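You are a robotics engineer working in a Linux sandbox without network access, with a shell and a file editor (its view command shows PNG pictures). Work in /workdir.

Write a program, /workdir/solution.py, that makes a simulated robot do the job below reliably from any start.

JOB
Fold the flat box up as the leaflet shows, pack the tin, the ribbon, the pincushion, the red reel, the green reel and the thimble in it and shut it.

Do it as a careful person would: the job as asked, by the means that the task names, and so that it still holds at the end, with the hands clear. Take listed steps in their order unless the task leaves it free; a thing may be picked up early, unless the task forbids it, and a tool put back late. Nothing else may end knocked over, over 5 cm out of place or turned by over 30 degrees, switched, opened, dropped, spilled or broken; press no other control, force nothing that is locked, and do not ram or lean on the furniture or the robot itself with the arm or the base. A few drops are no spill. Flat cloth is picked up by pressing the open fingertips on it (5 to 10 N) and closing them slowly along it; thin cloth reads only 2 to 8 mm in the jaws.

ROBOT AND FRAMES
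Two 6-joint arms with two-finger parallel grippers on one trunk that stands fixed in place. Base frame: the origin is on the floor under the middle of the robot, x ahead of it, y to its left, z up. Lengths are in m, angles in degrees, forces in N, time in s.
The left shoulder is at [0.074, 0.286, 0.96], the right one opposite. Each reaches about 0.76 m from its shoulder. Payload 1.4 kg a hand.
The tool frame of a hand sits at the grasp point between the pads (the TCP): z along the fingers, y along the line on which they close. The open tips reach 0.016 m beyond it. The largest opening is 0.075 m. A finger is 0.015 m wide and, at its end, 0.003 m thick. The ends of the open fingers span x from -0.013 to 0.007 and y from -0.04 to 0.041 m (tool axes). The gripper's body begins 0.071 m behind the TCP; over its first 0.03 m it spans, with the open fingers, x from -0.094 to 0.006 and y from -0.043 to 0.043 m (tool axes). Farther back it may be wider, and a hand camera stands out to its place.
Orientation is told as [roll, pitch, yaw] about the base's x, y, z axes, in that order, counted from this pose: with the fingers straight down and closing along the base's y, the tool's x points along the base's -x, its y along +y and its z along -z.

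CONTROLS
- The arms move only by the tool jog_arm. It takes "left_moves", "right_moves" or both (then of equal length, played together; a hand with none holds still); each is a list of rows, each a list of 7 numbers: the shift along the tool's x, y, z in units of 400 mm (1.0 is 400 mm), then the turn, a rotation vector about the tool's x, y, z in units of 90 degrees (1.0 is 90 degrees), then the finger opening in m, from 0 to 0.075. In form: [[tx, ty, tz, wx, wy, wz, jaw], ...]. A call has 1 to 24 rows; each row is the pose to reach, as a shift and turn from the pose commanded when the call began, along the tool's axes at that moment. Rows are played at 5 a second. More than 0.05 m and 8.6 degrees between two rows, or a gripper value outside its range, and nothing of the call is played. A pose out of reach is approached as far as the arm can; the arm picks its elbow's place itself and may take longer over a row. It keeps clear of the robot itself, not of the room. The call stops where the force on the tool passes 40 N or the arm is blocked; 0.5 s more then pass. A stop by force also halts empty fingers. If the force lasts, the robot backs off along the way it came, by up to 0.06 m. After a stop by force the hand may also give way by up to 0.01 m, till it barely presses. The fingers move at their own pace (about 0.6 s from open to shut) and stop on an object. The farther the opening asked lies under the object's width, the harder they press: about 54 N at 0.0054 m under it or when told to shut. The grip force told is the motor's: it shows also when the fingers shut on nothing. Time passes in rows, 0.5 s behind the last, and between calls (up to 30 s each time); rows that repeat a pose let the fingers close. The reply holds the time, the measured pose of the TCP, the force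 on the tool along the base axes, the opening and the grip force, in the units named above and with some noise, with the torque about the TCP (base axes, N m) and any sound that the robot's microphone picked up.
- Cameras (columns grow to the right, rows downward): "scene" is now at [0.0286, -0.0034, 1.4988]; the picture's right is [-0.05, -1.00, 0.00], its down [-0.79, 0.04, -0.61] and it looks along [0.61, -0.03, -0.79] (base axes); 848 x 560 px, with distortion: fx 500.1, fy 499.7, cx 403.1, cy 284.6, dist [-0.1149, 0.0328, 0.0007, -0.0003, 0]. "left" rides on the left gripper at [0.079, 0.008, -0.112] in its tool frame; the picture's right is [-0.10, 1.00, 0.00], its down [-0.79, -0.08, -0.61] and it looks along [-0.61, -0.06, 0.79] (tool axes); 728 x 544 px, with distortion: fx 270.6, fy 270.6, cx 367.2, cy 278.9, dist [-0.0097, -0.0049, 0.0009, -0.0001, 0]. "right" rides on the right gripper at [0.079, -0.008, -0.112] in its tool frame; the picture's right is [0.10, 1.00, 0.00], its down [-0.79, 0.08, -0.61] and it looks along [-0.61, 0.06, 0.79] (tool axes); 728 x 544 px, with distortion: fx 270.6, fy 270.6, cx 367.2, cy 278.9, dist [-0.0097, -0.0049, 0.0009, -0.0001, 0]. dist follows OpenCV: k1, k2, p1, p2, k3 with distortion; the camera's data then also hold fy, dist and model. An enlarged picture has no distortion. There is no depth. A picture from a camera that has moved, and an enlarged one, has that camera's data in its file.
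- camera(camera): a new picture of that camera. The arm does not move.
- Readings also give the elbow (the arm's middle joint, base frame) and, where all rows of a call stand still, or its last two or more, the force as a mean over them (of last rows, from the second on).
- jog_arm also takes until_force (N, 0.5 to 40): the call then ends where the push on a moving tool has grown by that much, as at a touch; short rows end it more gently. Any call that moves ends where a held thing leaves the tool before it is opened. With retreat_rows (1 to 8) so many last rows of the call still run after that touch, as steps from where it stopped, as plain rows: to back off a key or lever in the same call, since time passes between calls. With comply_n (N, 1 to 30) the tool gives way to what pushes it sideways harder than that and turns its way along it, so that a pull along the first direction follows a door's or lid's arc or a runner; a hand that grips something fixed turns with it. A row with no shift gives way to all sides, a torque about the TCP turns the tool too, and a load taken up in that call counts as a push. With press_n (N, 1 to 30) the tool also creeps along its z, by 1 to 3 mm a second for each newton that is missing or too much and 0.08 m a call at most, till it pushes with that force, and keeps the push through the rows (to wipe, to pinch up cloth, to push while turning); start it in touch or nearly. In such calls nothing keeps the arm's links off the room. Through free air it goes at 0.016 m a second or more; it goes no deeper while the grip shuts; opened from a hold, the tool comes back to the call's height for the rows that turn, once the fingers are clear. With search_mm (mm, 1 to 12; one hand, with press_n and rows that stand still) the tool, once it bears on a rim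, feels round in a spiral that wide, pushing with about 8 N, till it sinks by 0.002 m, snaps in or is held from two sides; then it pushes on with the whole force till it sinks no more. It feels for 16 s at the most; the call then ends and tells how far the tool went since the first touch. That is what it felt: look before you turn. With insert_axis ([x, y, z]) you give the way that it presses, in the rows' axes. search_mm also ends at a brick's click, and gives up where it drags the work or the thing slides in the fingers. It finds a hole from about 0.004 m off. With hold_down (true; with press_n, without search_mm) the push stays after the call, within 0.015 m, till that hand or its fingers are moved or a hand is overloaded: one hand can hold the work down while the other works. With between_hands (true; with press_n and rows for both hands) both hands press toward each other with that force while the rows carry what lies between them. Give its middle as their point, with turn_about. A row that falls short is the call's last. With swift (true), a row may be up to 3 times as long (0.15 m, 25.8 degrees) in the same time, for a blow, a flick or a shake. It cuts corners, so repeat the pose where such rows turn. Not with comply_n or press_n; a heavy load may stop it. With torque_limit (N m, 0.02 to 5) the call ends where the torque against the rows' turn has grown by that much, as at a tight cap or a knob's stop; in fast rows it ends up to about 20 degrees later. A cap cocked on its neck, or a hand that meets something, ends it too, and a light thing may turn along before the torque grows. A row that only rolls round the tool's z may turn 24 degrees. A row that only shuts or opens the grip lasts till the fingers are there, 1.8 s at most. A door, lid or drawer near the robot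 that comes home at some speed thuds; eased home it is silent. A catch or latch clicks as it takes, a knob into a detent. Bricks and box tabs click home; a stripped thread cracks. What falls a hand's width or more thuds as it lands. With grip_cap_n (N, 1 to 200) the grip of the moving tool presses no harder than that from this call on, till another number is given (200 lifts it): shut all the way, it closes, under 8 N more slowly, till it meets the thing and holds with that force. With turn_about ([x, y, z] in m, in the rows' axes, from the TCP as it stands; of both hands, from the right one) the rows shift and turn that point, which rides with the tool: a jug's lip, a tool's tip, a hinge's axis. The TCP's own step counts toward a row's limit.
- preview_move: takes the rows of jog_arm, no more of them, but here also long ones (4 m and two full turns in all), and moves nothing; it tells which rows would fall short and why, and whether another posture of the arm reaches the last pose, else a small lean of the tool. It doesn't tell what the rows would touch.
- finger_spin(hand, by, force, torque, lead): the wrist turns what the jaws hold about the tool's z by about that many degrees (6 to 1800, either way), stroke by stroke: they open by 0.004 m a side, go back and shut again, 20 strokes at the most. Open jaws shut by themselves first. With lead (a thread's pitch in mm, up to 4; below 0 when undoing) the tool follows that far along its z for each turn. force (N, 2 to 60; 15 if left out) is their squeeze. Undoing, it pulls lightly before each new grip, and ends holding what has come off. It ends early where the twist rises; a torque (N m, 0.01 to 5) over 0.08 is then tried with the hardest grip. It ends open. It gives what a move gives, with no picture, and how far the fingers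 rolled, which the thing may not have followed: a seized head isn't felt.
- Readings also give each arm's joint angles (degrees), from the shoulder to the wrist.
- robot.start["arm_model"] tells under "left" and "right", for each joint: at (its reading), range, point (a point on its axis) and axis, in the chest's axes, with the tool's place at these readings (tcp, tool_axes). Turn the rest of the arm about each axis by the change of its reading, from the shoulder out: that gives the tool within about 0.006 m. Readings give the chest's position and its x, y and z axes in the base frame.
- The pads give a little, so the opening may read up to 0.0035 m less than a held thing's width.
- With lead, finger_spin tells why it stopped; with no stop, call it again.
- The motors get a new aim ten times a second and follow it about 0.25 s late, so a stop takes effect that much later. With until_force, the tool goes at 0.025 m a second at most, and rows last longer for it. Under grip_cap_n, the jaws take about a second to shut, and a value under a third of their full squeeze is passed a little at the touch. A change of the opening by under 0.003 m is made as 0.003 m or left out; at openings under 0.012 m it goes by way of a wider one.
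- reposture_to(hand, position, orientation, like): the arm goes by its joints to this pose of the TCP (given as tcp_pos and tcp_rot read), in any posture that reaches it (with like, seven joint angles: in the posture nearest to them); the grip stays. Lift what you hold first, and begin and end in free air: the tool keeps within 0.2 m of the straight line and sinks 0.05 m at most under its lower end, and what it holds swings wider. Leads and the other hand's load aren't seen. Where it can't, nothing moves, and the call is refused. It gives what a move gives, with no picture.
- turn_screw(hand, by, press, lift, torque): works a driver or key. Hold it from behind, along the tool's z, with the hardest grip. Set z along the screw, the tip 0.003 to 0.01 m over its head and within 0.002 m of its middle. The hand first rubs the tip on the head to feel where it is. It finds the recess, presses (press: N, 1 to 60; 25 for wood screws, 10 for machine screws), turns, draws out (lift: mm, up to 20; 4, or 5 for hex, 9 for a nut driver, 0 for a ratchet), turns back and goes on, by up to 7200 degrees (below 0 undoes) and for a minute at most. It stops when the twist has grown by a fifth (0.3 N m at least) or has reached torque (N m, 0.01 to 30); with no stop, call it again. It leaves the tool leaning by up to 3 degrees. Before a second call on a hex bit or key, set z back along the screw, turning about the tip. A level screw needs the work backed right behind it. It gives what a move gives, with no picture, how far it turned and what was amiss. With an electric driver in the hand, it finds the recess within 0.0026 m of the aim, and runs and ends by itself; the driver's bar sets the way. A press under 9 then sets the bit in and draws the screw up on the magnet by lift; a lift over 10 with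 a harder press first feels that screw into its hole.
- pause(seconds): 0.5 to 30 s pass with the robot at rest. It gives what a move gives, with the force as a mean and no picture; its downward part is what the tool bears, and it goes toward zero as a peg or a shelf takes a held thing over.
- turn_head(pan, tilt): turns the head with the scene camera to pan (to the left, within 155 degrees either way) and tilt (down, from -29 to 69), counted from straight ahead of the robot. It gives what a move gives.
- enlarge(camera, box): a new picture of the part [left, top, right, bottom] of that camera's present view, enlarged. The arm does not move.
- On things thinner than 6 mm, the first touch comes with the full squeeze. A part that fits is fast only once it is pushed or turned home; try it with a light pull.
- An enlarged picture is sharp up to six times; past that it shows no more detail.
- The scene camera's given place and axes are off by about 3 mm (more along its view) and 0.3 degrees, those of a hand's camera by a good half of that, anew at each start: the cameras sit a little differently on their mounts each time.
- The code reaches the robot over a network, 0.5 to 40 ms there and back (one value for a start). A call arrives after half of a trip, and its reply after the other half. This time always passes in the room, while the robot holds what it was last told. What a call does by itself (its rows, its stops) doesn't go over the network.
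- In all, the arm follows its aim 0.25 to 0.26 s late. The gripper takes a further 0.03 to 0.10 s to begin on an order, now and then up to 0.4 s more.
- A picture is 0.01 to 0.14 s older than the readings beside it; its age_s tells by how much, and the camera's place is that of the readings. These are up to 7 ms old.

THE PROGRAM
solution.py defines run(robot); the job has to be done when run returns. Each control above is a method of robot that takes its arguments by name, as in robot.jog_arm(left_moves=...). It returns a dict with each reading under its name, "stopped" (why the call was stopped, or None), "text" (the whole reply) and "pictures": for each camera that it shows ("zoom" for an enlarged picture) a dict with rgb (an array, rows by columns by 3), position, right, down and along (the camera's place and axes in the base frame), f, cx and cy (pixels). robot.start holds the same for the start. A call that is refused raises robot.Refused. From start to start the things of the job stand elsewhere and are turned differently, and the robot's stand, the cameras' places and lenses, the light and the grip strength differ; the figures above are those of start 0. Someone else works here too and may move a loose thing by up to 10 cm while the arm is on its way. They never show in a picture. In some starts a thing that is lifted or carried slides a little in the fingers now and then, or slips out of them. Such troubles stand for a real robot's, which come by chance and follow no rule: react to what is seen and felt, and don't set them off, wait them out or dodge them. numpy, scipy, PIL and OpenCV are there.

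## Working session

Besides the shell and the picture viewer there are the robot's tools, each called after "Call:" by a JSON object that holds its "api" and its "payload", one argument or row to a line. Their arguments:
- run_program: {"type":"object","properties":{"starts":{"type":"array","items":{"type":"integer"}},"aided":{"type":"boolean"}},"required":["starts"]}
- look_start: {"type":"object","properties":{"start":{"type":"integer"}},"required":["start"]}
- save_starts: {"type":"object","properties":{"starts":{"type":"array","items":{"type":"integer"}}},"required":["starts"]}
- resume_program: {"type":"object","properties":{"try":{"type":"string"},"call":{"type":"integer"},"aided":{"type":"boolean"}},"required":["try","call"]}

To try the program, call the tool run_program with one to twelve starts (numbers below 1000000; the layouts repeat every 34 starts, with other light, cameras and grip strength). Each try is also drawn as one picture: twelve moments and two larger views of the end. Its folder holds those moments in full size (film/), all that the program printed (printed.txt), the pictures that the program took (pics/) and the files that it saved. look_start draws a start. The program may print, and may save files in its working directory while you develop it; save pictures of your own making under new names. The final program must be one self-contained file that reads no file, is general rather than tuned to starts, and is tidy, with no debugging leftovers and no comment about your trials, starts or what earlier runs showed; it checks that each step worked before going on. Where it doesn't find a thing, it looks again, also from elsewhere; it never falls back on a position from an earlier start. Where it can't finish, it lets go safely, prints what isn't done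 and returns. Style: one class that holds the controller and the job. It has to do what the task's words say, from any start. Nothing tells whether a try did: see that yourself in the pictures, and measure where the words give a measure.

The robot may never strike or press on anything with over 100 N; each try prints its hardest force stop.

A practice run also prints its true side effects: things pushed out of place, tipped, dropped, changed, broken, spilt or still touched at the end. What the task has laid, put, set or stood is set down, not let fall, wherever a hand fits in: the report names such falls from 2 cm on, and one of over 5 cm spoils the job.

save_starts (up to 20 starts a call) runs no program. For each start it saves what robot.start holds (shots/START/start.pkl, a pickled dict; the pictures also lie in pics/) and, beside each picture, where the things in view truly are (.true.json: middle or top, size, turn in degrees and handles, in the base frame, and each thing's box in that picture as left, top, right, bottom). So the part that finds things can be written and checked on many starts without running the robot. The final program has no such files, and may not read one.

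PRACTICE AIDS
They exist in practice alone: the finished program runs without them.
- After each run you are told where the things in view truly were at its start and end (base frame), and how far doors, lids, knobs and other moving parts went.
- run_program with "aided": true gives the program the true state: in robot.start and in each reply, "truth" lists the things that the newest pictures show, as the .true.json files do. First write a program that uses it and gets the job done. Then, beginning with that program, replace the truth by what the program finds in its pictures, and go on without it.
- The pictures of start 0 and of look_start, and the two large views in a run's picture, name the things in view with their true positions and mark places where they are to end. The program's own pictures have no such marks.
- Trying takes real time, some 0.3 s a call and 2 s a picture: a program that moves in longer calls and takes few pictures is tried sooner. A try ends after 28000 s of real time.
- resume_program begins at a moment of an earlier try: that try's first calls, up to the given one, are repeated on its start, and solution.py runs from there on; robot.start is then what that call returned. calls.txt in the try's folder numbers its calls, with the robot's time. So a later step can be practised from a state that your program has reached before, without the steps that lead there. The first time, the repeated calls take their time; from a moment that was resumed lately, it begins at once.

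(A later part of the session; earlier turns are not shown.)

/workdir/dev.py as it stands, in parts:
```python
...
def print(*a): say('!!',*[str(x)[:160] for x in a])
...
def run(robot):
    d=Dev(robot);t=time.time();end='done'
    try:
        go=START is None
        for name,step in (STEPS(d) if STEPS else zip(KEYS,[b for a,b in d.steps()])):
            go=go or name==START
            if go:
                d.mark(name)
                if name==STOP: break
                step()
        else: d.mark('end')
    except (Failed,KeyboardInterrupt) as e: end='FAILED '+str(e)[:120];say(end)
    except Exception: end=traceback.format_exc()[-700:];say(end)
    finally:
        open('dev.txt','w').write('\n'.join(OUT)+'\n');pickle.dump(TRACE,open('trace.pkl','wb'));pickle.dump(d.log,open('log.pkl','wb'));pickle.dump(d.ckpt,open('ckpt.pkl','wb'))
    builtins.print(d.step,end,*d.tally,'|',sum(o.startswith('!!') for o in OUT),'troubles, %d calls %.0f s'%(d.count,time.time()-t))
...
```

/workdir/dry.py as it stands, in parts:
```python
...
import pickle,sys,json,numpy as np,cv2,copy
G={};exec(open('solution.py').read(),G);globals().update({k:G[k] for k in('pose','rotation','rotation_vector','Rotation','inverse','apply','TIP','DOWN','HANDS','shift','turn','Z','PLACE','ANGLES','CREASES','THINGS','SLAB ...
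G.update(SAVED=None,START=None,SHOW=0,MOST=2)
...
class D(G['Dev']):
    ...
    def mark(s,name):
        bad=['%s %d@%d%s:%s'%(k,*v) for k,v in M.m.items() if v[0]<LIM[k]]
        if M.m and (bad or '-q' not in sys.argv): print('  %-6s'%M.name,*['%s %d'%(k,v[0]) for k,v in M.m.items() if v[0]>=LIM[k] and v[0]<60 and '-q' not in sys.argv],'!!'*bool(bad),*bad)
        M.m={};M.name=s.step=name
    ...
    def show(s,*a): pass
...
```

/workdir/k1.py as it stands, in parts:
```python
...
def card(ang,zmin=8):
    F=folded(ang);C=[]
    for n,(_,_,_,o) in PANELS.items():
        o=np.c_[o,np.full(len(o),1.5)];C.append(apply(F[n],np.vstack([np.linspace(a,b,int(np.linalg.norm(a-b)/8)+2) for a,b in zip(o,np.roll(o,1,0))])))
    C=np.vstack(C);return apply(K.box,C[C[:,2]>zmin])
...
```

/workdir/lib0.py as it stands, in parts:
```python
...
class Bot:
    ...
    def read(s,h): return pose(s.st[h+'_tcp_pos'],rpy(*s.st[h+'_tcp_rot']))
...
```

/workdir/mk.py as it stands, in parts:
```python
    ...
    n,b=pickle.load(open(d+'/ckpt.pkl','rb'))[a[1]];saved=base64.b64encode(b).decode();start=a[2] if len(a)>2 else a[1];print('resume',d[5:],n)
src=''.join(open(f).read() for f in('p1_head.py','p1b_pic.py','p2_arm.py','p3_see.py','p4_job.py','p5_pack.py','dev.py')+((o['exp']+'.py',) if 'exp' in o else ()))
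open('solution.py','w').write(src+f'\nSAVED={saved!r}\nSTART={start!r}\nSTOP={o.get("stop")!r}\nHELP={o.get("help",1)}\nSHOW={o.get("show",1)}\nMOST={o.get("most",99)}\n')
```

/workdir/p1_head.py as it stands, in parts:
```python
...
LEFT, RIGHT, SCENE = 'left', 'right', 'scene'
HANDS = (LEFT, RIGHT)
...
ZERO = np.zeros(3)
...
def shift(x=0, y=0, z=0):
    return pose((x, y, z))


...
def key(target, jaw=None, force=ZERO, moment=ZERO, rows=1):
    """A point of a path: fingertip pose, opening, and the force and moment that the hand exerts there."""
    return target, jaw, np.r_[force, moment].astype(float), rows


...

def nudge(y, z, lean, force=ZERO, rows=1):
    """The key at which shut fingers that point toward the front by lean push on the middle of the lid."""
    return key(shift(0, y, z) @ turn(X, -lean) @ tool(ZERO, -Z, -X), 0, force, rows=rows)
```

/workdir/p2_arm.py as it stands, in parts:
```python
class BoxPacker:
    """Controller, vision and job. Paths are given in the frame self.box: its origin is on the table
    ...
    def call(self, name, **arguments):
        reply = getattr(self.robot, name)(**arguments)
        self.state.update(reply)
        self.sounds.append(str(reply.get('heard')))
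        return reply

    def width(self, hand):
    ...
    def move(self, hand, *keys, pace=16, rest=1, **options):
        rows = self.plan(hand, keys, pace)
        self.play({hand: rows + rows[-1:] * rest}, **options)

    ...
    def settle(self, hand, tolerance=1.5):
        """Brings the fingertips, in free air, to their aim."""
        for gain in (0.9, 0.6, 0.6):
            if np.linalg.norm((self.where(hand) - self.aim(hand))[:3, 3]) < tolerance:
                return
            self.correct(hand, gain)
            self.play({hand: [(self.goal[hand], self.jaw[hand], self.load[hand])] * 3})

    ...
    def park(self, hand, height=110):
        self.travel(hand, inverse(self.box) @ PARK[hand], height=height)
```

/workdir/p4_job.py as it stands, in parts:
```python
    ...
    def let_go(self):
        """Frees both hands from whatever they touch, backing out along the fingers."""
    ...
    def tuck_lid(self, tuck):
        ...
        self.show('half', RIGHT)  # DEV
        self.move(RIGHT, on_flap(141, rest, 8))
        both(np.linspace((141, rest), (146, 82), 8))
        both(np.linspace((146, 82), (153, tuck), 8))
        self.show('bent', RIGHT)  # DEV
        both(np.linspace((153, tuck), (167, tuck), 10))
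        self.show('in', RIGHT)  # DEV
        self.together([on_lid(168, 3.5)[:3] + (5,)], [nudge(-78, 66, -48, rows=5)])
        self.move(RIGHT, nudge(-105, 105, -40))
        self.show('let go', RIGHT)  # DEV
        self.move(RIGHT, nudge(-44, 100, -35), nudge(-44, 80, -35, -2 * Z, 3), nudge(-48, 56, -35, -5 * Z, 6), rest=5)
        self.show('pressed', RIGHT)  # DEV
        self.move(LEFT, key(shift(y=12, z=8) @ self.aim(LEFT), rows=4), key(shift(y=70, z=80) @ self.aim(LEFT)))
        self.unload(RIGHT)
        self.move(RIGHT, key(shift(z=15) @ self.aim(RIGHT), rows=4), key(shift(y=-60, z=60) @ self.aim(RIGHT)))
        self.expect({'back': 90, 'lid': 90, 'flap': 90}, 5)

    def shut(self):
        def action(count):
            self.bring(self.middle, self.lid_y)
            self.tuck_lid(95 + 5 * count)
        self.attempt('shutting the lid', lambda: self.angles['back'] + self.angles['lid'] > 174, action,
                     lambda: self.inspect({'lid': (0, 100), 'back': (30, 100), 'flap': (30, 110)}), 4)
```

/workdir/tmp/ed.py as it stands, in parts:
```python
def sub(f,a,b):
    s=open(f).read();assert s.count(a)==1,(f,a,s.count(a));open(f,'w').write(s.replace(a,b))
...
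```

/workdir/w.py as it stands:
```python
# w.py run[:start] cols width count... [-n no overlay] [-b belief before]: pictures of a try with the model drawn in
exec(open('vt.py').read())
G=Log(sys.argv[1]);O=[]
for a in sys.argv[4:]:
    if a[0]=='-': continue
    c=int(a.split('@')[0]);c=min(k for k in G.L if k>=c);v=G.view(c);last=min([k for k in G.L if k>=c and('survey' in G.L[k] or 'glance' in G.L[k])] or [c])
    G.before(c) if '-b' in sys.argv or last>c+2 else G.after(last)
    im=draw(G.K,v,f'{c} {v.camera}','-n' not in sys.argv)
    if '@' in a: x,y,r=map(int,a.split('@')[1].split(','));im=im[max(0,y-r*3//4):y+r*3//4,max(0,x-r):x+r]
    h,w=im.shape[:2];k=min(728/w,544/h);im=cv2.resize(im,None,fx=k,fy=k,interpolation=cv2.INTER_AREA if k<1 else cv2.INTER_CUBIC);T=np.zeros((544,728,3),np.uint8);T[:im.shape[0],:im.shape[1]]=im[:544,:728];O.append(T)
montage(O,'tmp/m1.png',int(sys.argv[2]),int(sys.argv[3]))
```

```bash
cd /workdir && cut -c1-200 runs/063_start19/dev.txt | sed -n '/# pack/,$p' | grep -v " g r\| S (" ; python3 w.py 63 3 420 $(grep -E " (half|bent|in|let go|pressed) r" runs/063_start19/dev.txt | awk '{print $1}') 1356 -n
```

```text
# pack 1008 t1006
  1016 things tin[-8 -6] rib[-7 -6] pin[-8 -8] red[-8 -8] gre[-6 -8] thi[-8 -5]
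 > packing the tin 0 1016
   way tin [ 447. -153.] (30, 0, 0) 0 jaw 75 room 30 head 21
   seen [-9.  -1.5]
   1026 picked r(52,-259,4.4) e(1,-1,-2) w46.1 f(-3,-1,2) inn=100 top=80 box(5,4,2 y0 t0)
   1042 set r(-42,27,11.0) e(0,-1,4) w46.1 f(-0,-1,4) inn=100 top=80 box(7,0,2 y0 t0)
  1058 things rib[-7 -6] pin[-8 -7] red[-8 -8] gre[-6 -8] thi[-8 -4] in:tin[-42  28  12]
 > packing the ribbon 0 1058
   way ribbon [ 529. -129.] (30, 0, 0) 0 jaw 75 room 31 head 20
   seen [-11.2  -4.8]
   1068 picked r(141,-233,6.6) e(2,2,1) w44.5 f(-5,-1,2) inn=100 top=80 box(5,3,2 y1 t0)
   1080 set r(-1,-20,13.8) e(-1,-2,4) w44.2 f(-1,-1,8) inn=100 top=80 box(10,3,2 y1 t0)
  1096 things pin[-9 -7] red[-8 -8] gre[-6 -8] thi[-9 -4] in:rib[ -2 -20  12]
 > packing the pincushion 0 1096
   way pincushion [602. -48.] (30, 0, 0) 0 jaw 75 room 30 head 25
   seen [-11.7  -8.7]
   1106 picked r(212,-155,7.5) e(-1,3,3) w42.6 f(-7,-3,0) inn=100 top=80 box(5,4,2 y1 t0)
   1118 set r(41,27,14.0) e(-1,-1,4) w42.6 f(-4,-2,6) inn=100 top=80 box(10,4,2 y1 t0)
  1134 things red[-8 -8] gre[-6 -8] thi[-9 -4] in:pin[38 29 16]
 > packing the red reel 0 1134
   way red reel [ 570. -223.] (30, 0, 0) 0 jaw 62 room 37 head 9
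   seen [-12.1  -2.2]
   1144 picked r(183,-326,13.4) e(2,1,1) w31.0 f(-4,-0,1) inn=100 top=80 box(6,4,2 y1 t0)
   1156 set r(-50,-22,22.2) e(-0,-0,6) w31.0 f(-1,-2,10) inn=100 top=80 box(9,0,2 y1 t0)
  1172 things gre[-6 -8] thi[-9 -4] in:red[-50 -27  17]
 > packing the green reel 0 1172
   way green reel [689. -82.] (50, 0, 0) 0 jaw 62 room 8 head 19
   seen [-47.8  47.8]
!! packing the green reel: the green reel has been moved
  1185 things gre[-6 -7] thi[-9 -4] in:red[-50 -27  17]
 > packing the green reel 1 1185
   way green reel [660. -17.] (40, 0, 0) 0 jaw 62 room 33 head 25
   seen [-10.1  -8.7]
   1199 picked r(271,-123,12.5) e(-1,3,1) w27.8 f(-5,-2,1) inn=100 top=80 box(4,4,2 y1 t0)
   way green reel [595. -55.] (40, 0, 0) 0 jaw 62 room 33 head 25
   1208 set r(202,-159,6.3) e(-8,-1,-6) w27.8 f(-1,1,5) inn=100 top=80 box(4,4,2 y1 t0)
  1222 things gre[-6 -7] thi[-9 -4] in:red[-50 -27  17]
 > packing the green reel 2 1222
   way green reel [602. -46.] (30, 0, 0) 0 jaw 62 room 37 head 25
   seen [-7.7 -6.2]
   1232 picked r(220,-149,14.6) e(0,1,3) w31.0 f(-6,-4,2) inn=100 top=80 box(4,4,2 y1 t0)
   1244 set r(47,-24,19.4) e(-3,-2,2) w31.0 f(-1,-3,6) inn=100 top=80 box(7,6,2 y1 t0)
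  1260 things thi[-9 -4] in:gre[ 48 -30  17]
 > packing the thimble 0 1260
   way thimble [ 313. -172.] (30, 0, 0) 0 jaw 50 room 17 head 57
   seen [-13.5  -7.9]
   1270 picked r(-77,-278,7.1) e(2,-1,-1) w16.3 f(-2,-2,2) inn=100 top=80 box(5,3,2 y0 t0)
   1286 set r(-0,33,17.9) e(-0,3,8) w16.3 f(-1,1,4) inn=100 top=80 box(9,1,2 y1 t0)
  1302 things in:thi[-5 39 11]
# shut 1302 t1316
 > shutting the lid 0 1302
   1326 half r(11,-66,138.1) e(1,-0,1) w0.0 f(-6,-3,0) lid=50 bac=90 top=80 box(4,2,2 y1 t0)
   1333 bent r(9,-57,85.3) e(-1,1,1) w0.0 f(1,-2,3) fla=95 lid=60 bac=90 inn=99 top=80 box(4,2,2 y1 t0)
   1336 in r(10,-58,56.4) e(0,4,3) w0.0 f(1,-2,2) fla=98 lid=78 bac=87 inn=99 top=80 box(4,2,2 y1 t0)
   1341 let go r(0,-102,106.6) e(0,3,2) w0.0 f(-2,0,-2) fla=94 lid=83 bac=87 top=80 box(3,2,2 y1 t0)
   1344 pressed r(-6,-54,47.1) e(-6,-6,-9) w0.0 f(0,1,6) fla=86 lid=94 bac=89 inn=99 top=80 box(3,2,2 y1 t0)
# end 1357 t1374
```

View /workdir/tmp/m1.png

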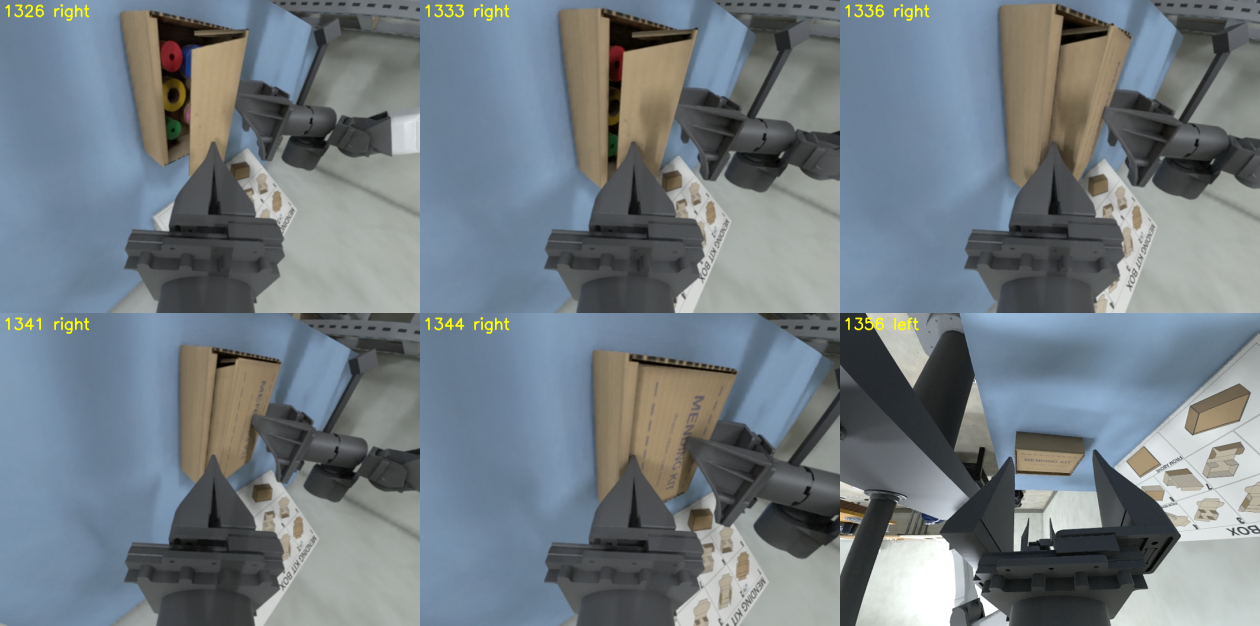

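```bash
cd /workdir && tail -3 runs/063_start19/dev.txt | cut -c1-200; python3 - <<'E'
exec(open('/workdir/tmp/ed.py').read())
sub('p4_job.py','''        self.move(RIGHT, nudge(-105, 105, -40))
''','''        self.move(RIGHT, nudge(-105, 105, -40, x=40))
''')
sub('p4_job.py','''        self.move(RIGHT, nudge(-44, 100, -35), nudge(-44, 80, -35, -2 * Z, 3), nudge(-48, 56, -35, -5 * Z, 6), rest=5)
''','''        self.move(RIGHT, nudge(-42, 100, -35, x=81))
        self.settle(RIGHT, 2.5)
        self.move(RIGHT, nudge(-42, 80, -35, -2 * Z, 3, 81), nudge(-44, 56, -35, -6 * Z, 6, 81), rest=15)
''')
sub('p1_head.py','''def nudge(y, z, lean, force=ZERO, rows=1):
    """The key at which shut fingers that point toward the front by lean push on the middle of the lid."""
    return key(shift(0, y, z) @''','''def nudge(y, z, lean, force=ZERO, rows=1, x=0):
    """The key at which shut fingers that point toward the front by lean push on the card."""
    return key(shift(x, y, z) @''')
sub('p2_arm.py','''        reply = getattr(self.robot, name)(**arguments)
''','''        try:
            reply = getattr(self.robot, name)(**arguments)
        except self.robot.Refused as refusal:
            return {'stopped': f'{name} was refused: {refusal}', 'text': ''}
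''')
s=open('p5_pack.py').read().rstrip('\n')+'''

    def work(self):
        """Does the steps in their order, and ends with both hands clear whatever came of them."""
        steps = self.steps()
        try:
            while steps:
                steps[0][1]()
                del steps[0]
        except Failed as trouble:
            print(f'{trouble}. Not done: {", ".join(name for name, _ in steps)}.')
            self.let_go()
        for hand in HANDS:
            try:
                self.park(hand, 170)
            except Failed as trouble:
                print(f'parking: {trouble}')
        if not steps:
            print('The box is folded, packed and shut.')


def run(robot):
    BoxPacker(robot).work()
'''
open('p5_pack.py','w').write(s)
sub('dev.py',"        else: d.mark('end')\n","        else: d.mark('end');[d.park(h,170) for h in HANDS];d.call('pause',seconds=30);d.show('late',SCENE and RIGHT)\n")
E
cat > fin.py <<'E'
# builds the final solution.py
src=''.join(open(f).read() for f in('p1_head.py','p1b_pic.py','p2_arm.py','p3_see.py','p4_job.py','p5_pack.py'))
src=''.join(l for l in src.splitlines(True) if not l.rstrip().endswith('# DEV'))
import re
src=re.sub(r'\n{4,}','\n\n\n',src)
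open('solution.py','w').write(src);compile(src,'s','exec');print(len(src.splitlines()),'lines')
E
python3 mk.py help=0 most=5 && python3 dry.py 14 -q
```

```text
   1344 pressed r(-6,-54,47.1) e(-6,-6,-9) w0.0 f(0,1,6) fla=86 lid=94 bac=89 inn=99 top=80 box(3,2,2 y1 t0)
  1357 S (382,100,-1.2) off(5,4,2 y1.2) inn=90/99 bac=88/88 lid=89/95 fla=77/85 c [0, 0, 0]
# end 1357 t1374
  near   !! cplate 26@215r28[185  57 839]:tip_up<start
  front  !! cplate 28@464r28[201 173 855]:latch_front<fold_front
  fw     !! cplate 29@526r28[195  41 844]:rise<release
  shut   !! card -33@940l:together<both
end done box2 box3 | 0 troubles, 968 calls 33 s
```

Call:
{"api": "run_program", "payload": {
  "starts": [3,14,34,4],
  "aided": true
}}

```text
start 3: the program ran to its end; ended at 747 s after 863 calls; force stops 0; side effects: none; picture: runs/064_start3/film.png
truly, at the start (base frame, m): flat box middle [0.461, 0.24, 0.741], turned 45.0 degrees; tin middle [0.564, -0.054, 0.75], turned -175.0 degrees; flat box inside top [0.46, 0.241, 0.743], turned 45.0 degrees; ribbon middle [0.683, -0.071, 0.75], turned -20.0 degrees; pincushion middle [0.395, -0.073, 0.754], turned -77.0 degrees; red reel middle [0.31, -0.071, 0.755], turned -98.0 degrees; green reel middle [0.322, 0.054, 0.755], turned 121.0 degrees; thimble middle [0.486, -0.078, 0.751], turned -69.0 degrees; flat box left back ear middle [0.316, 0.226, 0.741], turned to 0.0 degrees (shut 90.0, open 0.0); flat box back wall middle [0.396, 0.306, 0.741], turned to -0.0 degrees (shut 90.0, open 0.0); flat box left side middle [0.381, 0.16, 0.741], turned to -0.0 degrees (shut 90.0, open 0.0); flat box left lid wing middle [0.259, 0.299, 0.741], turned to 0.0 degrees (shut 90.0, open 0.0); flat box lid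 middle [0.334, 0.369, 0.741], turned to -0.0 degrees (shut 90.0, open 0.0); flat box left front ear middle [0.446, 0.095, 0.741], turned to -0.0 degrees (shut 90.0, open 0.0); flat box right back ear middle [0.476, 0.385, 0.741], turned to 0.0 degrees (shut 90.0, open 0.0); flat box front wall middle [0.527, 0.174, 0.741], turned to -0.0 degrees (shut 90.0, open 0.0)
truly, at the end (base frame, m): flat box middle [0.427, 0.29, 0.742], turned 2.0 degrees; tin middle [0.564, -0.054, 0.75], turned -175.0 degrees; flat box inside top [0.427, 0.292, 0.743], turned 2.0 degrees; ribbon middle [0.683, -0.071, 0.75], turned -20.0 degrees; pincushion middle [0.395, -0.073, 0.754], turned -77.0 degrees; red reel middle [0.31, -0.071, 0.755], turned -98.0 degrees; green reel middle [0.325, -0.16, 0.755], turned 116.0 degrees; thimble middle [0.486, -0.078, 0.751], turned -69.0 degrees; flat box lid middle [0.422, 0.471, 0.741], turned to 0.3 degrees (shut 90.0, open 0.0); flat box lid flap middle [0.419, 0.555, 0.742], turned to 0.1 degrees (shut 90.0, open 0.0); flat box left lid wing middle [0.32, 0.471, 0.742], turned to 1.0 degrees (shut 90.0, open 0.0); flat box left back ear middle [0.368, 0.352, 0.769], turned to 89.9 degrees (shut 90.0, open 0.0); flat box back wall middle [0.425, 0.383, 0.742], turned to -0.4 degrees (shut 90.0, open 0.0); flat box right lid wing middle [0.523, 0.478, 0.742], turned to 1.1 degrees (shut 90.0, open 0.0); flat box right back ear middle [0.483, 0.357, 0.769], turned to 87.2 degrees (shut 90.0, open 0.0); flat box left side middle [0.34, 0.287, 0.768], turned to 88.3 degrees (shut 90.0, open 0.0)
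truly, parts that move: flat box left back ear turns from 90 (shut) to 0 (open) degrees: 0 at the start, -29 to 158 on the way, 89.9 at the end; flat box back wall turns from 90 (shut) to 0 (open) degrees: -0 at the start, -4.9 to 13.5 on the way, -0.4 at the end; flat box left side turns from 90 (shut) to 0 (open) degrees: -0 at the start, -0 to 147.2 on the way, 88.3 at the end; flat box left lid wing turns from 90 (shut) to 0 (open) degrees: 0 at the start, 0 to 1.4 on the way, 1 at the end; flat box lid turns from 90 (shut) to 0 (open) degrees: -0 at the start, -2 to 0.3 on the way, 0.3 at the end; flat box left front ear turns from 90 (shut) to 0 (open) degrees: -0 at the start, -29.1 to 155.4 on the way, 89.9 at the end; flat box right back ear turns from 90 (shut) to 0 (open) degrees: 0 at the start, -22.7 to 152.2 on the way, 87.2 at the end; flat box front wall turns from 90 (shut) to 0 (open) degrees: -0 at the start, -3.3 to 90.6 on the way, 89.8 at the end
front FAILED folding the front wall did not work box2 fw1 box2 box3 box4 box5 box6 box7 box8 fw2 box2 box3 box4 box5 box6 box7 box8 | 21 troubles, 863 calls 859 s

start 14: the program ran to its end; ended at 995 s after 1084 calls; force stops 0; side effects: none; picture: runs/064_start14/film.png
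truly, at the start (base frame, m): flat box middle [0.336, 0.217, 0.741], turned 138.0 degrees; tin middle [0.291, -0.182, 0.75], turned -69.0 degrees; flat box inside top [0.335, 0.216, 0.743], turned 138.0 degrees; ribbon middle [0.645, -0.188, 0.75], turned -109.0 degrees; pincushion middle [0.545, -0.108, 0.754], turned -165.0 degrees; red reel middle [0.417, -0.08, 0.755], turned -58.0 degrees; green reel middle [0.419, -0.15, 0.755], turned -132.0 degrees; thimble middle [0.515, -0.219, 0.751], turned -107.0 degrees; flat box lid middle [0.214, 0.083, 0.741], turned to -0.0 degrees (shut 90.0, open 0.0); flat box left lid wing middle [0.287, 0.012, 0.741], turned to 0.0 degrees (shut 90.0, open 0.0); flat box back wall middle [0.273, 0.148, 0.741], turned to -0.0 degrees (shut 90.0, open 0.0); flat box left back ear middle [0.358, 0.073, 0.741], turned to 0.0 degrees (shut 90.0, open 0.0); flat box lid flap middle [0.158, 0.021, 0.741], turned to 0.0 degrees (shut 90.0, open 0.0); flat box right lid wing middle [0.137, 0.149, 0.741], turned to 0.0 degrees (shut 90.0, open 0.0); flat box left side middle [0.42, 0.141, 0.741], turned to -0.0 degrees (shut 90.0, open 0.0); flat box right back ear middle [0.19, 0.225, 0.741], turned to 0.0 degrees (shut 90.0, open 0.0)
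truly, at the end (base frame, m): flat box middle [0.405, 0.349, 0.742], turned 0.0 degrees; tin middle [0.291, -0.182, 0.75], turned -69.0 degrees; flat box inside top [0.405, 0.351, 0.743], turned 0.0 degrees; ribbon middle [0.645, -0.188, 0.75], turned -109.0 degrees; pincushion middle [0.545, -0.108, 0.754], turned -165.0 degrees; red reel middle [0.417, -0.08, 0.755], turned -58.0 degrees; green reel middle [0.419, -0.15, 0.755], turned -132.0 degrees; thimble middle [0.515, -0.219, 0.751], turned -107.0 degrees; flat box left back ear middle [0.343, 0.412, 0.772], turned to 90.2 degrees (shut 90.0, open 0.0); flat box right back ear middle [0.465, 0.414, 0.771], turned to 86.7 degrees (shut 90.0, open 0.0); flat box back wall middle [0.405, 0.442, 0.742], turned to -0.0 degrees (shut 90.0, open 0.0); flat box lid middle [0.405, 0.53, 0.742], turned to -0.0 degrees (shut 90.0, open 0.0); flat box left lid wing middle [0.303, 0.533, 0.742], turned to 1.2 degrees (shut 90.0, open 0.0); flat box left side middle [0.314, 0.349, 0.768], turned to 81.0 degrees (shut 90.0, open 0.0); flat box right lid wing middle [0.506, 0.533, 0.742], turned to 0.1 degrees (shut 90.0, open 0.0); flat box lid flap middle [0.405, 0.614, 0.742], turned to 0.3 degrees (shut 90.0, open 0.0)
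truly, parts that move: flat box lid turns from 90 (shut) to 0 (open) degrees: -0 at the start, -0 to 0.3 on the way, -0 at the end; flat box left lid wing turns from 90 (shut) to 0 (open) degrees: 0 at the start, 0 to 1.4 on the way, 1.2 at the end; flat box back wall turns from 90 (shut) to 0 (open) degrees: -0 at the start, -0.9 to 13 on the way, -0 at the end; flat box left back ear turns from 90 (shut) to 0 (open) degrees: 0 at the start, -27.9 to 157.5 on the way, 90.2 at the end; flat box lid flap turns from 90 (shut) to 0 (open) degrees: 0 at the start, 0 to 0.3 on the way, 0.3 at the end; flat box right lid wing turns from 90 (shut) to 0 (open) degrees: 0 at the start, 0 to 0.1 on the way, 0.1 at the end; flat box left side turns from 90 (shut) to 0 (open) degrees: -0 at the start, -0 to 146.8 on the way, 81 at the end; flat box right back ear turns from 90 (shut) to 0 (open) degrees: 0 at the start, -23 to 151.7 on the way, 86.7 at the end
front FAILED folding the front wall did not work box2 box3 fw1 fw2 | 3 troubles, 1084 calls 1051 s

start 34: the program ran to its end; ended at 1383 s after 1422 calls; force stops 0; side effects: none; picture: runs/064_start34/film.png
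truly, at the start (base frame, m): flat box middle [0.498, 0.106, 0.741], turned 1.0 degrees; tin middle [0.68, -0.237, 0.75], turned -122.0 degrees; flat box inside top [0.498, 0.108, 0.743], turned 1.0 degrees; ribbon middle [0.442, -0.177, 0.75], turned -116.0 degrees; pincushion middle [0.463, -0.255, 0.754], turned -79.0 degrees; red reel middle [0.591, -0.191, 0.755], turned -8.0 degrees; green reel middle [0.787, -0.256, 0.755], turned 93.0 degrees; thimble middle [0.59, -0.258, 0.751], turned 76.0 degrees; flat box left front ear middle [0.386, 0.012, 0.741], turned to -0.0 degrees (shut 90.0, open 0.0); flat box left side middle [0.385, 0.105, 0.741], turned to -0.0 degrees (shut 90.0, open 0.0); flat box left back ear middle [0.384, 0.197, 0.741], turned to 0.0 degrees (shut 90.0, open 0.0); flat box front wall middle [0.499, 0.013, 0.741], turned to -0.0 degrees (shut 90.0, open 0.0); flat box wall top middle [0.5, -0.017, 0.741], turned to -0.0 degrees (shut 90.0, open 0.0); flat box inner wall middle [0.5, -0.046, 0.741], turned to -0.0 degrees (shut 90.0, open 0.0); flat box left lid wing middle [0.394, 0.289, 0.741], turned to 0.0 degrees (shut 90.0, open 0.0); flat box back wall middle [0.497, 0.2, 0.741], turned to -0.0 degrees (shut 90.0, open 0.0)
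truly, at the end (base frame, m): flat box middle [0.432, 0.063, 0.741], turned 0.0 degrees; tin middle [0.391, 0.09, 0.753], turned -37.0 degrees; flat box inside top [0.432, 0.064, 0.743], turned 0.0 degrees; ribbon middle [0.43, 0.042, 0.753], turned -24.0 degrees; pincushion middle [0.469, 0.086, 0.757], turned 4.0 degrees; red reel middle [0.383, 0.036, 0.758], turned 73.0 degrees; green reel middle [0.799, -0.265, 0.755], turned 104.0 degrees; thimble middle [0.573, -0.255, 0.751], turned 73.0 degrees; flat box lid flap middle [0.431, 0.244, 0.886], turned to 69.7 degrees (shut 90.0, open 0.0); flat box left lid wing middle [0.352, 0.198, 0.838], turned to 96.7 degrees (shut 90.0, open 0.0); flat box lid middle [0.431, 0.21, 0.823], turned to 0.5 degrees (shut 90.0, open 0.0); flat box right lid wing middle [0.51, 0.199, 0.838], turned to 98.5 degrees (shut 90.0, open 0.0); flat box wall top middle [0.432, -0.001, 0.795], turned to 80.6 degrees (shut 90.0, open 0.0); flat box back wall middle [0.432, 0.148, 0.76], turned to 44.7 degrees (shut 90.0, open 0.0); flat box left back ear middle [0.374, 0.125, 0.769], turned to 90.1 degrees (shut 90.0, open 0.0); flat box front wall middle [0.432, -0.004, 0.768], turned to 89.5 degrees (shut 90.0, open 0.0)
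truly, parts that move: flat box left front ear turns from 90 (shut) to 0 (open) degrees: -0 at the start, -12.6 to 156.8 on the way, 89.8 at the end; flat box left side turns from 90 (shut) to 0 (open) degrees: -0 at the start, -0.1 to 147.2 on the way, 88.7 at the end; flat box left back ear turns from 90 (shut) to 0 (open) degrees: 0 at the start, -29 to 158.3 on the way, 90.1 at the end; flat box front wall turns from 90 (shut) to 0 (open) degrees: -0 at the start, -4.5 to 90.9 on the way, 89.5 at the end; flat box wall top turns from 90 (shut) to 0 (open) degrees: -0 at the start, -0.1 to 98.4 on the way, 80.6 at the end; flat box inner wall turns from 90 (shut) to 0 (open) degrees: -0 at the start, -0 to 108.6 on the way, 98.5 at the end; flat box left lid wing turns from 90 (shut) to 0 (open) degrees: 0 at the start, -0.1 to 163.3 on the way, 96.7 at the end; flat box back wall turns from 90 (shut) to 0 (open) degrees: -0 at the start, -0.8 to 90.5 on the way, 44.7 at the end
pack FAILED packing the green reel fs2 fs3 fs4 gr1 gr2 gr3 gr4 gr5 | 7 troubles, 1422 calls 1422 s

start 4: the program ran to its end; ended at 293 s after 325 calls; force stops 0; side effects: none; picture: runs/064_start4/film.png
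truly, at the start (base frame, m): flat box middle [0.366, 0.056, 0.741], turned 6.0 degrees; tin middle [0.439, -0.204, 0.75], turned -148.0 degrees; flat box inside top [0.366, 0.058, 0.743], turned 6.0 degrees; ribbon middle [0.207, -0.166, 0.75], turned 111.0 degrees; pincushion middle [0.558, -0.152, 0.754], turned 159.0 degrees; red reel middle [0.635, -0.185, 0.755], turned 100.0 degrees; green reel middle [0.348, -0.22, 0.755], turned 179.0 degrees; thimble middle [0.291, -0.164, 0.751], turned 49.0 degrees; flat box left side middle [0.253, 0.044, 0.741], turned to -0.0 degrees (shut 90.0, open 0.0); flat box left front ear middle [0.264, -0.048, 0.741], turned to -0.0 degrees (shut 90.0, open 0.0); flat box left back ear middle [0.243, 0.135, 0.741], turned to 0.0 degrees (shut 90.0, open 0.0); flat box front wall middle [0.376, -0.036, 0.741], turned to -0.0 degrees (shut 90.0, open 0.0); flat box back wall middle [0.355, 0.149, 0.741], turned to -0.0 degrees (shut 90.0, open 0.0); flat box inner wall middle [0.383, -0.095, 0.741], turned to -0.0 degrees (shut 90.0, open 0.0); flat box wall top middle [0.38, -0.066, 0.741], turned to -0.0 degrees (shut 90.0, open 0.0); flat box left lid wing middle [0.244, 0.228, 0.741], turned to 0.0 degrees (shut 90.0, open 0.0)
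truly, at the end (base frame, m): flat box middle [0.354, 0.239, 0.742], turned 4.0 degrees; flat box inside top [0.354, 0.24, 0.743], turned 4.0 degrees; ribbon middle [0.207, -0.166, 0.75], turned 111.0 degrees; pincushion middle [0.558, -0.152, 0.754], turned 159.0 degrees; red reel middle [0.635, -0.185, 0.755], turned 100.0 degrees; thimble middle [0.291, -0.164, 0.751], turned 49.0 degrees; flat box front wall middle [0.36, 0.146, 0.742], turned to 0.8 degrees (shut 90.0, open 0.0); flat box wall top middle [0.362, 0.116, 0.742], turned to 0.0 degrees (shut 90.0, open 0.0); flat box right side middle [0.46, 0.245, 0.76], turned to 44.1 degrees (shut 90.0, open 0.0); flat box inner wall middle [0.364, 0.086, 0.743], turned to 0.0 degrees (shut 90.0, open 0.0); flat box left front ear middle [0.247, 0.139, 0.742], turned to 1.3 degrees (shut 90.0, open 0.0); flat box right front ear middle [0.465, 0.153, 0.76], turned to -0.2 degrees (shut 90.0, open 0.0); flat box right back ear middle [0.454, 0.338, 0.76], turned to 0.0 degrees (shut 90.0, open 0.0); flat box left side middle [0.241, 0.232, 0.742], turned to 0.0 degrees (shut 90.0, open 0.0); leaflet middle [0.628, 0.233, 0.873], turned -88.0 degrees; flat box back wall middle [0.348, 0.332, 0.742], turned to -0.0 degrees (shut 90.0, open 0.0)
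truly, parts that move: flat box left side turns from 90 (shut) to 0 (open) degrees: -0 at the start, -0 to -0 on the way, 0 at the end; flat box left front ear turns from 90 (shut) to 0 (open) degrees: -0 at the start, -0 to 1.3 on the way, 1.3 at the end; flat box left back ear turns from 90 (shut) to 0 (open) degrees: 0 at the start, 0 to 0 on the way, -0 at the end; flat box front wall turns from 90 (shut) to 0 (open) degrees: -0 at the start, -0 to 0.9 on the way, 0.8 at the end; flat box back wall turns from 90 (shut) to 0 (open) degrees: -0 at the start, -0 to -0 on the way, -0 at the end; flat box inner wall turns from 90 (shut) to 0 (open) degrees: -0 at the start, -0 to 0.1 on the way, 0 at the end; flat box wall top turns from 90 (shut) to 0 (open) degrees: -0 at the start, -0 to -0 on the way, 0 at the end; flat box left lid wing turns from 90 (shut) to 0 (open) degrees: 0 at the start, 0 to 0 on the way, 0 at the end
far FAILED folding the far side fs2 fs3 fs4 fs5 | 6 troubles, 325 calls 299 s
```

```bash
cd /workdir && sed -n '/# front/,$p' runs/064_start3/dev.txt | cut -c1-170 | head -24; echo ----; sed -n '/# front/,$p' runs/064_start14/dev.txt | cut -c1-170 | head -50; echo ---; sed -n '/# front/,/# fw/p' runs/064_start34/dev.txt | cut -c1-170
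```

```text
# front 598 t584
 > folding the front wall 0 598
  603 g l [-1.3 -0.7 -0.1] off(-6,6,4 y1.4)
   626 up r(-42,-81,84.8) e(3,10,12) w45.1 f(-4,-5,1) nbe=96 fro=88 top=6 inn=5 box(3,15,5 y7 t1)
   631 over r(-44,-59,43.0) e(1,-4,-5) w63.7 f(-2,-5,5) nbe=96 nfe=94 fro=91 top=71 inn=14 box(3,15,4 y7 t0)
   644 down r(-48,-61,23.1) e(-3,-2,4) w50.0 f(-2,-7,3) fro=90 top=97 inn=38 ffe=91 box(2,2,4 y11 t0)
   657 squeezed r(-49,-56,13.8) e(-4,3,3) w17.8 f(-1,-4,27) inn=84 ffe=90 box(7,23,4 y7 t0)
   668 squeezed r(-49,-53,19.0) e(-4,6,8) w17.8 f(-1,-4,25) inn=85 ffe=90 box(7,22,4 y6 t0)
   679 squeezed r(-51,-56,10.4) e(-6,3,-1) w17.5 f(0,-1,30) inn=88 ffe=90 box(7,21,4 y6 t0)
   690 squeezed r(-46,-58,22.9) e(-1,1,12) w9.8 f(1,2,13) top=69 inn=109 ffe=90 box(11,10,4 y0 t0)
   701 squeezed r(-47,-52,29.1) e(-2,7,18) w10.9 f(-4,-4,11) top=70 inn=106 ffe=90 box(5,19,3 y1 t0)
   heard thud 705
   712 squeezed r(-44,-49,44.1) e(1,10,33) w0.0 f(-3,-8,0) top=70 inn=109 ffe=90 box(34,64,4 y1 t0)
!! folding the front wall: the tabs did not click
  723 S (436,283,0.9) off(-9,7,3 y1.1) fro=89/nan top=90/nan inn=96/nan c [0, 0, 0]
 > folding the front wall 1 723
 > placing the box 0 723
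!! placing the box: the right hand cannot reach [417. 220. 799.]
  730 S (436,282,0.8) off(-9,8,3 y1.2) c [0, 0, 0]
 > placing the box 1 730
!! placing the box: the right hand cannot reach [417. 219. 799.]
  737 S (436,282,0.8) off(-9,8,3 y1.2) c [0, 0, 0]
 > placing the box 2 737
!! placing the box: the right hand cannot reach [417. 219. 799.]
----
# front 639 t619
 > folding the front wall 0 639
 > placing the box 0 639
  644 g l [-0.2  2.7 -0.1] off(12,-11,3 y-2.7)
  665 S (395,223,-0.3) off(18,-11,3 y-2.7) c [0, 0, 0]
  670 g l [-0.1 -0.3 -0. ] off(19,-11,3 y-2.6)
   693 up r(-44,-83,80.6) e(1,8,7) w44.8 f(-5,-5,1) inn=5 top=6 fro=84 nbe=98 box(16,4,3 y6 t0)
   698 over r(-38,-73,46.2) e(7,-19,-1) w63.6 f(-3,-12,8) top=5 fro=91 nfe=102 nbe=108 box(10,24,2 y15 t0)
   711 down r(-46,-47,24.5) e(-1,12,5) w49.1 f(-4,-10,1) fro=48 box(11,129,3 y-2 t0)
   724 squeezed r(-54,-70,4.4) e(-9,-11,-7) w0.0 f(-2,-1,27) inn=1 top=1 fro=48 box(11,129,3 y-2 t0)
   735 squeezed r(-52,-68,6.4) e(-7,-9,-5) w0.0 f(-3,-5,24) inn=1 top=1 fro=48 box(11,129,3 y-2 t0)
   746 squeezed r(-55,-71,-1.2) e(-10,-12,-12) w0.0 f(-1,1,29) inn=1 top=1 fro=48 box(11,129,3 y-2 t0)
   757 squeezed r(-54,-70,4.3) e(-9,-11,-7) w0.0 f(-1,1,26) inn=1 top=1 fro=48 box(11,129,3 y-2 t0)
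   768 squeezed r(-56,-74,-1.9) e(-11,-15,-13) w0.0 f(1,1,34) inn=1 top=1 fro=48 box(11,129,3 y-2 t0)
   779 squeezed r(-53,-68,6.7) e(-8,-9,-4) w0.0 f(-2,-3,22) inn=1 top=1 fro=48 box(11,129,3 y-2 t0)
!! folding the front wall: the tabs did not click
  790 S (381,364,1.1) off(25,-12,3 y-3.1) fro=46/nan top=8/nan inn=-3/nan c [0, 0, 0]
 > folding the front wall 1 790
 > placing the box 0 790
  795 g l [-0.6  1.8  0.1] off(24,-11,3 y-2.9)
  812 S (388,232,0.3) off(19,-12,3 y-2.3) c [0, 0, 0]
  817 g l [-0.5  0.4 -0. ] off(19,-12,3 y-2.1)
   840 up r(-46,-83,81.4) e(-1,9,8) w44.8 f(-4,-5,1) inn=4 fro=89 box(14,-11,3 y-3 t0)
   845 over r(-37,-73,46.1) e(8,-18,-2) w63.6 f(-4,-13,9) fro=91 nfe=107 nbe=109 box(23,27,2 y15 t0)
   858 down r(-47,-49,24.1) e(-2,10,5) w48.8 f(-4,-7,0) fro=52 box(16,121,3 y-1 t0)
   871 squeezed r(-55,-72,4.5) e(-10,-13,-7) w0.0 f(-2,-3,26) inn=1 top=1 fro=51 box(16,121,3 y-1 t0)
   882 squeezed r(-53,-69,6.4) e(-8,-10,-5) w0.0 f(-1,-3,24) inn=1 top=1 fro=51 box(16,121,3 y-1 t0)
   893 squeezed r(-55,-71,-1.0) e(-10,-12,-12) w0.0 f(-1,-1,29) inn=1 top=1 fro=51 box(16,121,3 y-1 t0)
   904 squeezed r(-55,-71,4.5) e(-10,-12,-6) w0.0 f(-1,-3,26) inn=1 top=1 fro=51 box(16,121,3 y-1 t0)
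   915 squeezed r(-56,-75,-1.8) e(-11,-16,-13) w0.0 f(-0,1,34) inn=1 top=1 fro=51 box(16,121,3 y-1 t0)
   926 squeezed r(-52,-69,6.5) e(-7,-10,-5) w0.0 f(0,0,22) inn=1 top=1 fro=51 box(16,121,3 y-1 t0)
!! folding the front wall: the tabs did not click
  937 S (380,365,1.8) off(24,-13,3 y-2.8) fro=49/nan top=15/nan inn=-10/nan c [0, 0, 0]
 > folding the front wall 2 937
 > placing the box 0 937
  942 g l [-0.5  2.1  0. ] off(24,-11,3 y-2.6)
  959 S (390,228,0.4) off(18,-11,3 y-2.4) top=9/1 inn=-6/1 c [0, 0, 0]
  964 g l [ 0.4 -0.1  0. ] off(19,-11,3 y-2.3)
   987 up r(-44,-83,82.4) e(1,9,9) w45.1 f(-5,-5,1) inn=4 top=5 fro=89 box(14,-10,3 y-2 t0)
   992 over r(-35,-72,46.3) e(10,-17,-1) w63.8 f(-5,-13,9) inn=2 fro=91 nfe=106 nbe=111 box(23,31,2 y18 t0)
   1005 down r(-48,-50,21.9) e(-3,9,3) w49.0 f(-4,-9,1) inn=1 top=1 box(16,121,3 y-0 t0)
   1018 squeezed r(-54,-71,4.8) e(-9,-12,-6) w0.0 f(-3,-4,26) inn=1 top=1 fro=51 box(16,121,3 y-0 t0)
   1029 squeezed r(-53,-70,6.1) e(-8,-11,-5) w0.0 f(-1,-1,24) inn=1 top=1 fro=51 box(16,121,3 y-0 t0)
   1040 squeezed r(-56,-75,-1.0) e(-11,-16,-12) w0.0 f(1,1,30) inn=1 top=1 fro=51 box(16,121,3 y-0 t0)
   1051 squeezed r(-54,-71,4.6) e(-9,-12,-6) w0.0 f(0,1,27) inn=1 top=1 fro=51 box(16,121,3 y-0 t0)
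   1062 squeezed r(-56,-75,-1.9) e(-11,-16,-13) w0.0 f(-2,-2,34) inn=1 top=1 fro=51 box(16,121,3 y-0 t0)
   1073 squeezed r(-53,-71,6.7) e(-8,-12,-4) w0.0 f(-3,-6,22) inn=1 top=1 fro=51 box(16,121,3 y-0 t0)
!! folding the front wall: the tabs did not click
  1084 S (380,361,2.8) off(24,-13,3 y-2.8) fro=50/nan top=8/nan inn=-4/nan c [0, 0, 0]
FAILED folding the front wall did not work
---
# front 642 t611
 > folding the front wall 0 642
  647 g l [-0.6  0.7  0. ] off(-1,9,3 y0.3)
   668 up r(-44,-83,80.1) e(1,8,7) w44.8 f(-5,-6,1) nbe=97 inn=5 fro=88 top=5 box(5,15,10 y7 t4)
   673 over r(-37,-59,43.6) e(8,-4,-4) w64.5 f(-2,-8,6) nbe=99 inn=13 nfe=102 fro=91 top=71 box(8,20,4 y10 t1)
   686 down r(-54,-62,14.3) e(-9,-3,-5) w50.5 f(1,3,6) inn=39 fro=89 top=97 box(-5,1,3 y10 t0)
   699 squeezed r(-55,-60,10.8) e(-10,-1,-0) w9.2 f(2,1,27) box(8,13,3 y0 t0)
   heard click, click 707
   710 squeezed r(-51,-61,13.1) e(-6,-2,2) w8.9 f(1,2,26) box(10,11,3 y0 t0)
  723 S (435,212,3.0) off(-2,8,3 y1.0) c [0, 0, 0]
# fw 723 t685
```

```bash
cd /workdir && cat > tr.py <<'E'
import sys,glob,pickle
r,_,n=sys.argv[1].partition(':');d=sorted(glob.glob(f'runs/{int(r):03d}_start{n or "*"}'))[0];T=pickle.load(open(d+'/trace.pkl','rb'));a,b=int(sys.argv[2]),int(sys.argv[3])
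for t in T:
    if a<=int(t.split()[0])<=b: print(t[:150])
E
python3 tr.py 64:3 644 712; python3 w.py 64:3 3 420 644 657 690 701 712 631 -n
```

```text
646 j r(-45,-57,26.1) e(0,2,7) w50.0 f(-4,-8,2) q[ 65 65 50 48 116 61]
648 j r(-42,-52,28.7) e(3,7,10) w21.0 f(-2,-4,3) q[ 65 65 50 47 116 61]
650 j r(-41,-50,29.6) e(4,9,11) w18.2 f(-1,-3,2) q[ 65 65 50 46 116 61]
652 j r(-41,-49,31.1) e(4,10,5) w18.2 f(3,5,-2) q[ 65 65 50 47 116 61]
654 j r(-41,-49,31.2) e(4,10,5) w18.2 f(2,5,-1) q[ 65 65 50 47 116 61]
656 j r(-49,-56,13.8) e(-4,3,3) w17.8 f(-1,-4,27) q[ 65 65 53 45 115 61]
659 j r(-42,-49,28.8) e(3,10,18) w17.8 f(1,1,1) q[ 65 65 51 46 116 62]
661 j r(-42,-49,28.8) e(3,10,18) w17.8 f(1,0,1) q[ 65 65 51 46 116 62]
663 j r(-41,-50,29.3) e(4,9,3) w17.8 f(3,4,-0) q[ 65 64 51 46 116 61]
665 j r(-42,-50,29.4) e(3,9,3) w17.8 f(2,5,-2) q[ 65 64 51 46 116 61]
667 j r(-49,-53,19.0) e(-4,6,8) w17.8 f(-1,-4,25) q[ 65 65 51 46 115 61]
670 j r(-41,-50,27.9) e(4,9,17) w17.8 f(-1,0,0) q[ 65 65 51 46 116 62]
672 j r(-41,-50,28.0) e(4,9,17) w17.8 f(0,0,-0) q[ 65 65 51 46 116 62]
674 j r(-42,-50,28.8) e(3,9,3) w17.8 f(2,4,-1) q[ 65 65 50 46 116 62]
676 j r(-42,-51,28.9) e(3,8,3) w17.1 f(1,-0,-2) q[ 65 65 51 46 116 62]
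678 j r(-51,-56,10.4) e(-6,3,-1) w17.5 f(0,-1,30) q[ 65 66 52 46 115 61]
681 j r(-40,-48,26.5) e(5,11,15) w16.8 f(2,4,0) q[ 65 65 51 45 116 62]
683 j r(-38,-47,27.3) e(7,12,16) w16.8 f(2,-0,-0) q[ 65 65 51 45 117 62]
685 j r(-40,-53,26.9) e(5,6,1) w16.8 f(1,1,-1) q[ 65 65 51 46 117 62]
687 j r(-43,-58,27.6) e(2,1,2) w9.8 f(2,5,-0) q[ 65 65 50 48 117 62]
689 j r(-46,-58,22.9) e(-1,1,12) w9.8 f(1,2,13) q[ 65 65 51 47 116 62]
692 j r(-23,-20,104.0) e(22,39,93) w9.1 f(3,5,1) q[ 66 56 54 39 121 62]
694 j r(-22,-20,103.5) e(23,39,93) w15.7 f(3,7,0) q[ 66 56 54 39 121 62]
696 j r(-25,-27,107.9) e(20,32,82) w15.7 f(4,7,-1) q[ 66 55 54 41 121 62]
698 j r(-26,-27,108.1) e(19,32,82) w12.3 f(3,8,0) q[ 66 55 54 41 121 62]
700 j r(-47,-52,29.1) e(-2,7,18) w10.9 f(-4,-4,11) q[ 66 64 52 46 117 62]
703 j r(-21,-16,149.2) e(24,43,138) w9.5 f(3,7,0) q[ 67 49 60 34 123 60]
705 j r(-17,-10,154.1) e(28,49,143) w17.5 f(4,9,0) q[ 67 49 60 32 123 60]
707 j r(-20,-14,166.6) e(25,45,141) w17.5 f(2,6,0) q[ 67 48 60 34 123 60]
709 j r(-21,-15,166.2) e(24,44,140) w0.0 f(3,5,-1) q[ 67 48 60 34 123 60]
711 j r(-44,-49,44.1) e(1,10,33) w0.0 f(-3,-8,0) q[ 66 60 57 41 119 61]
```

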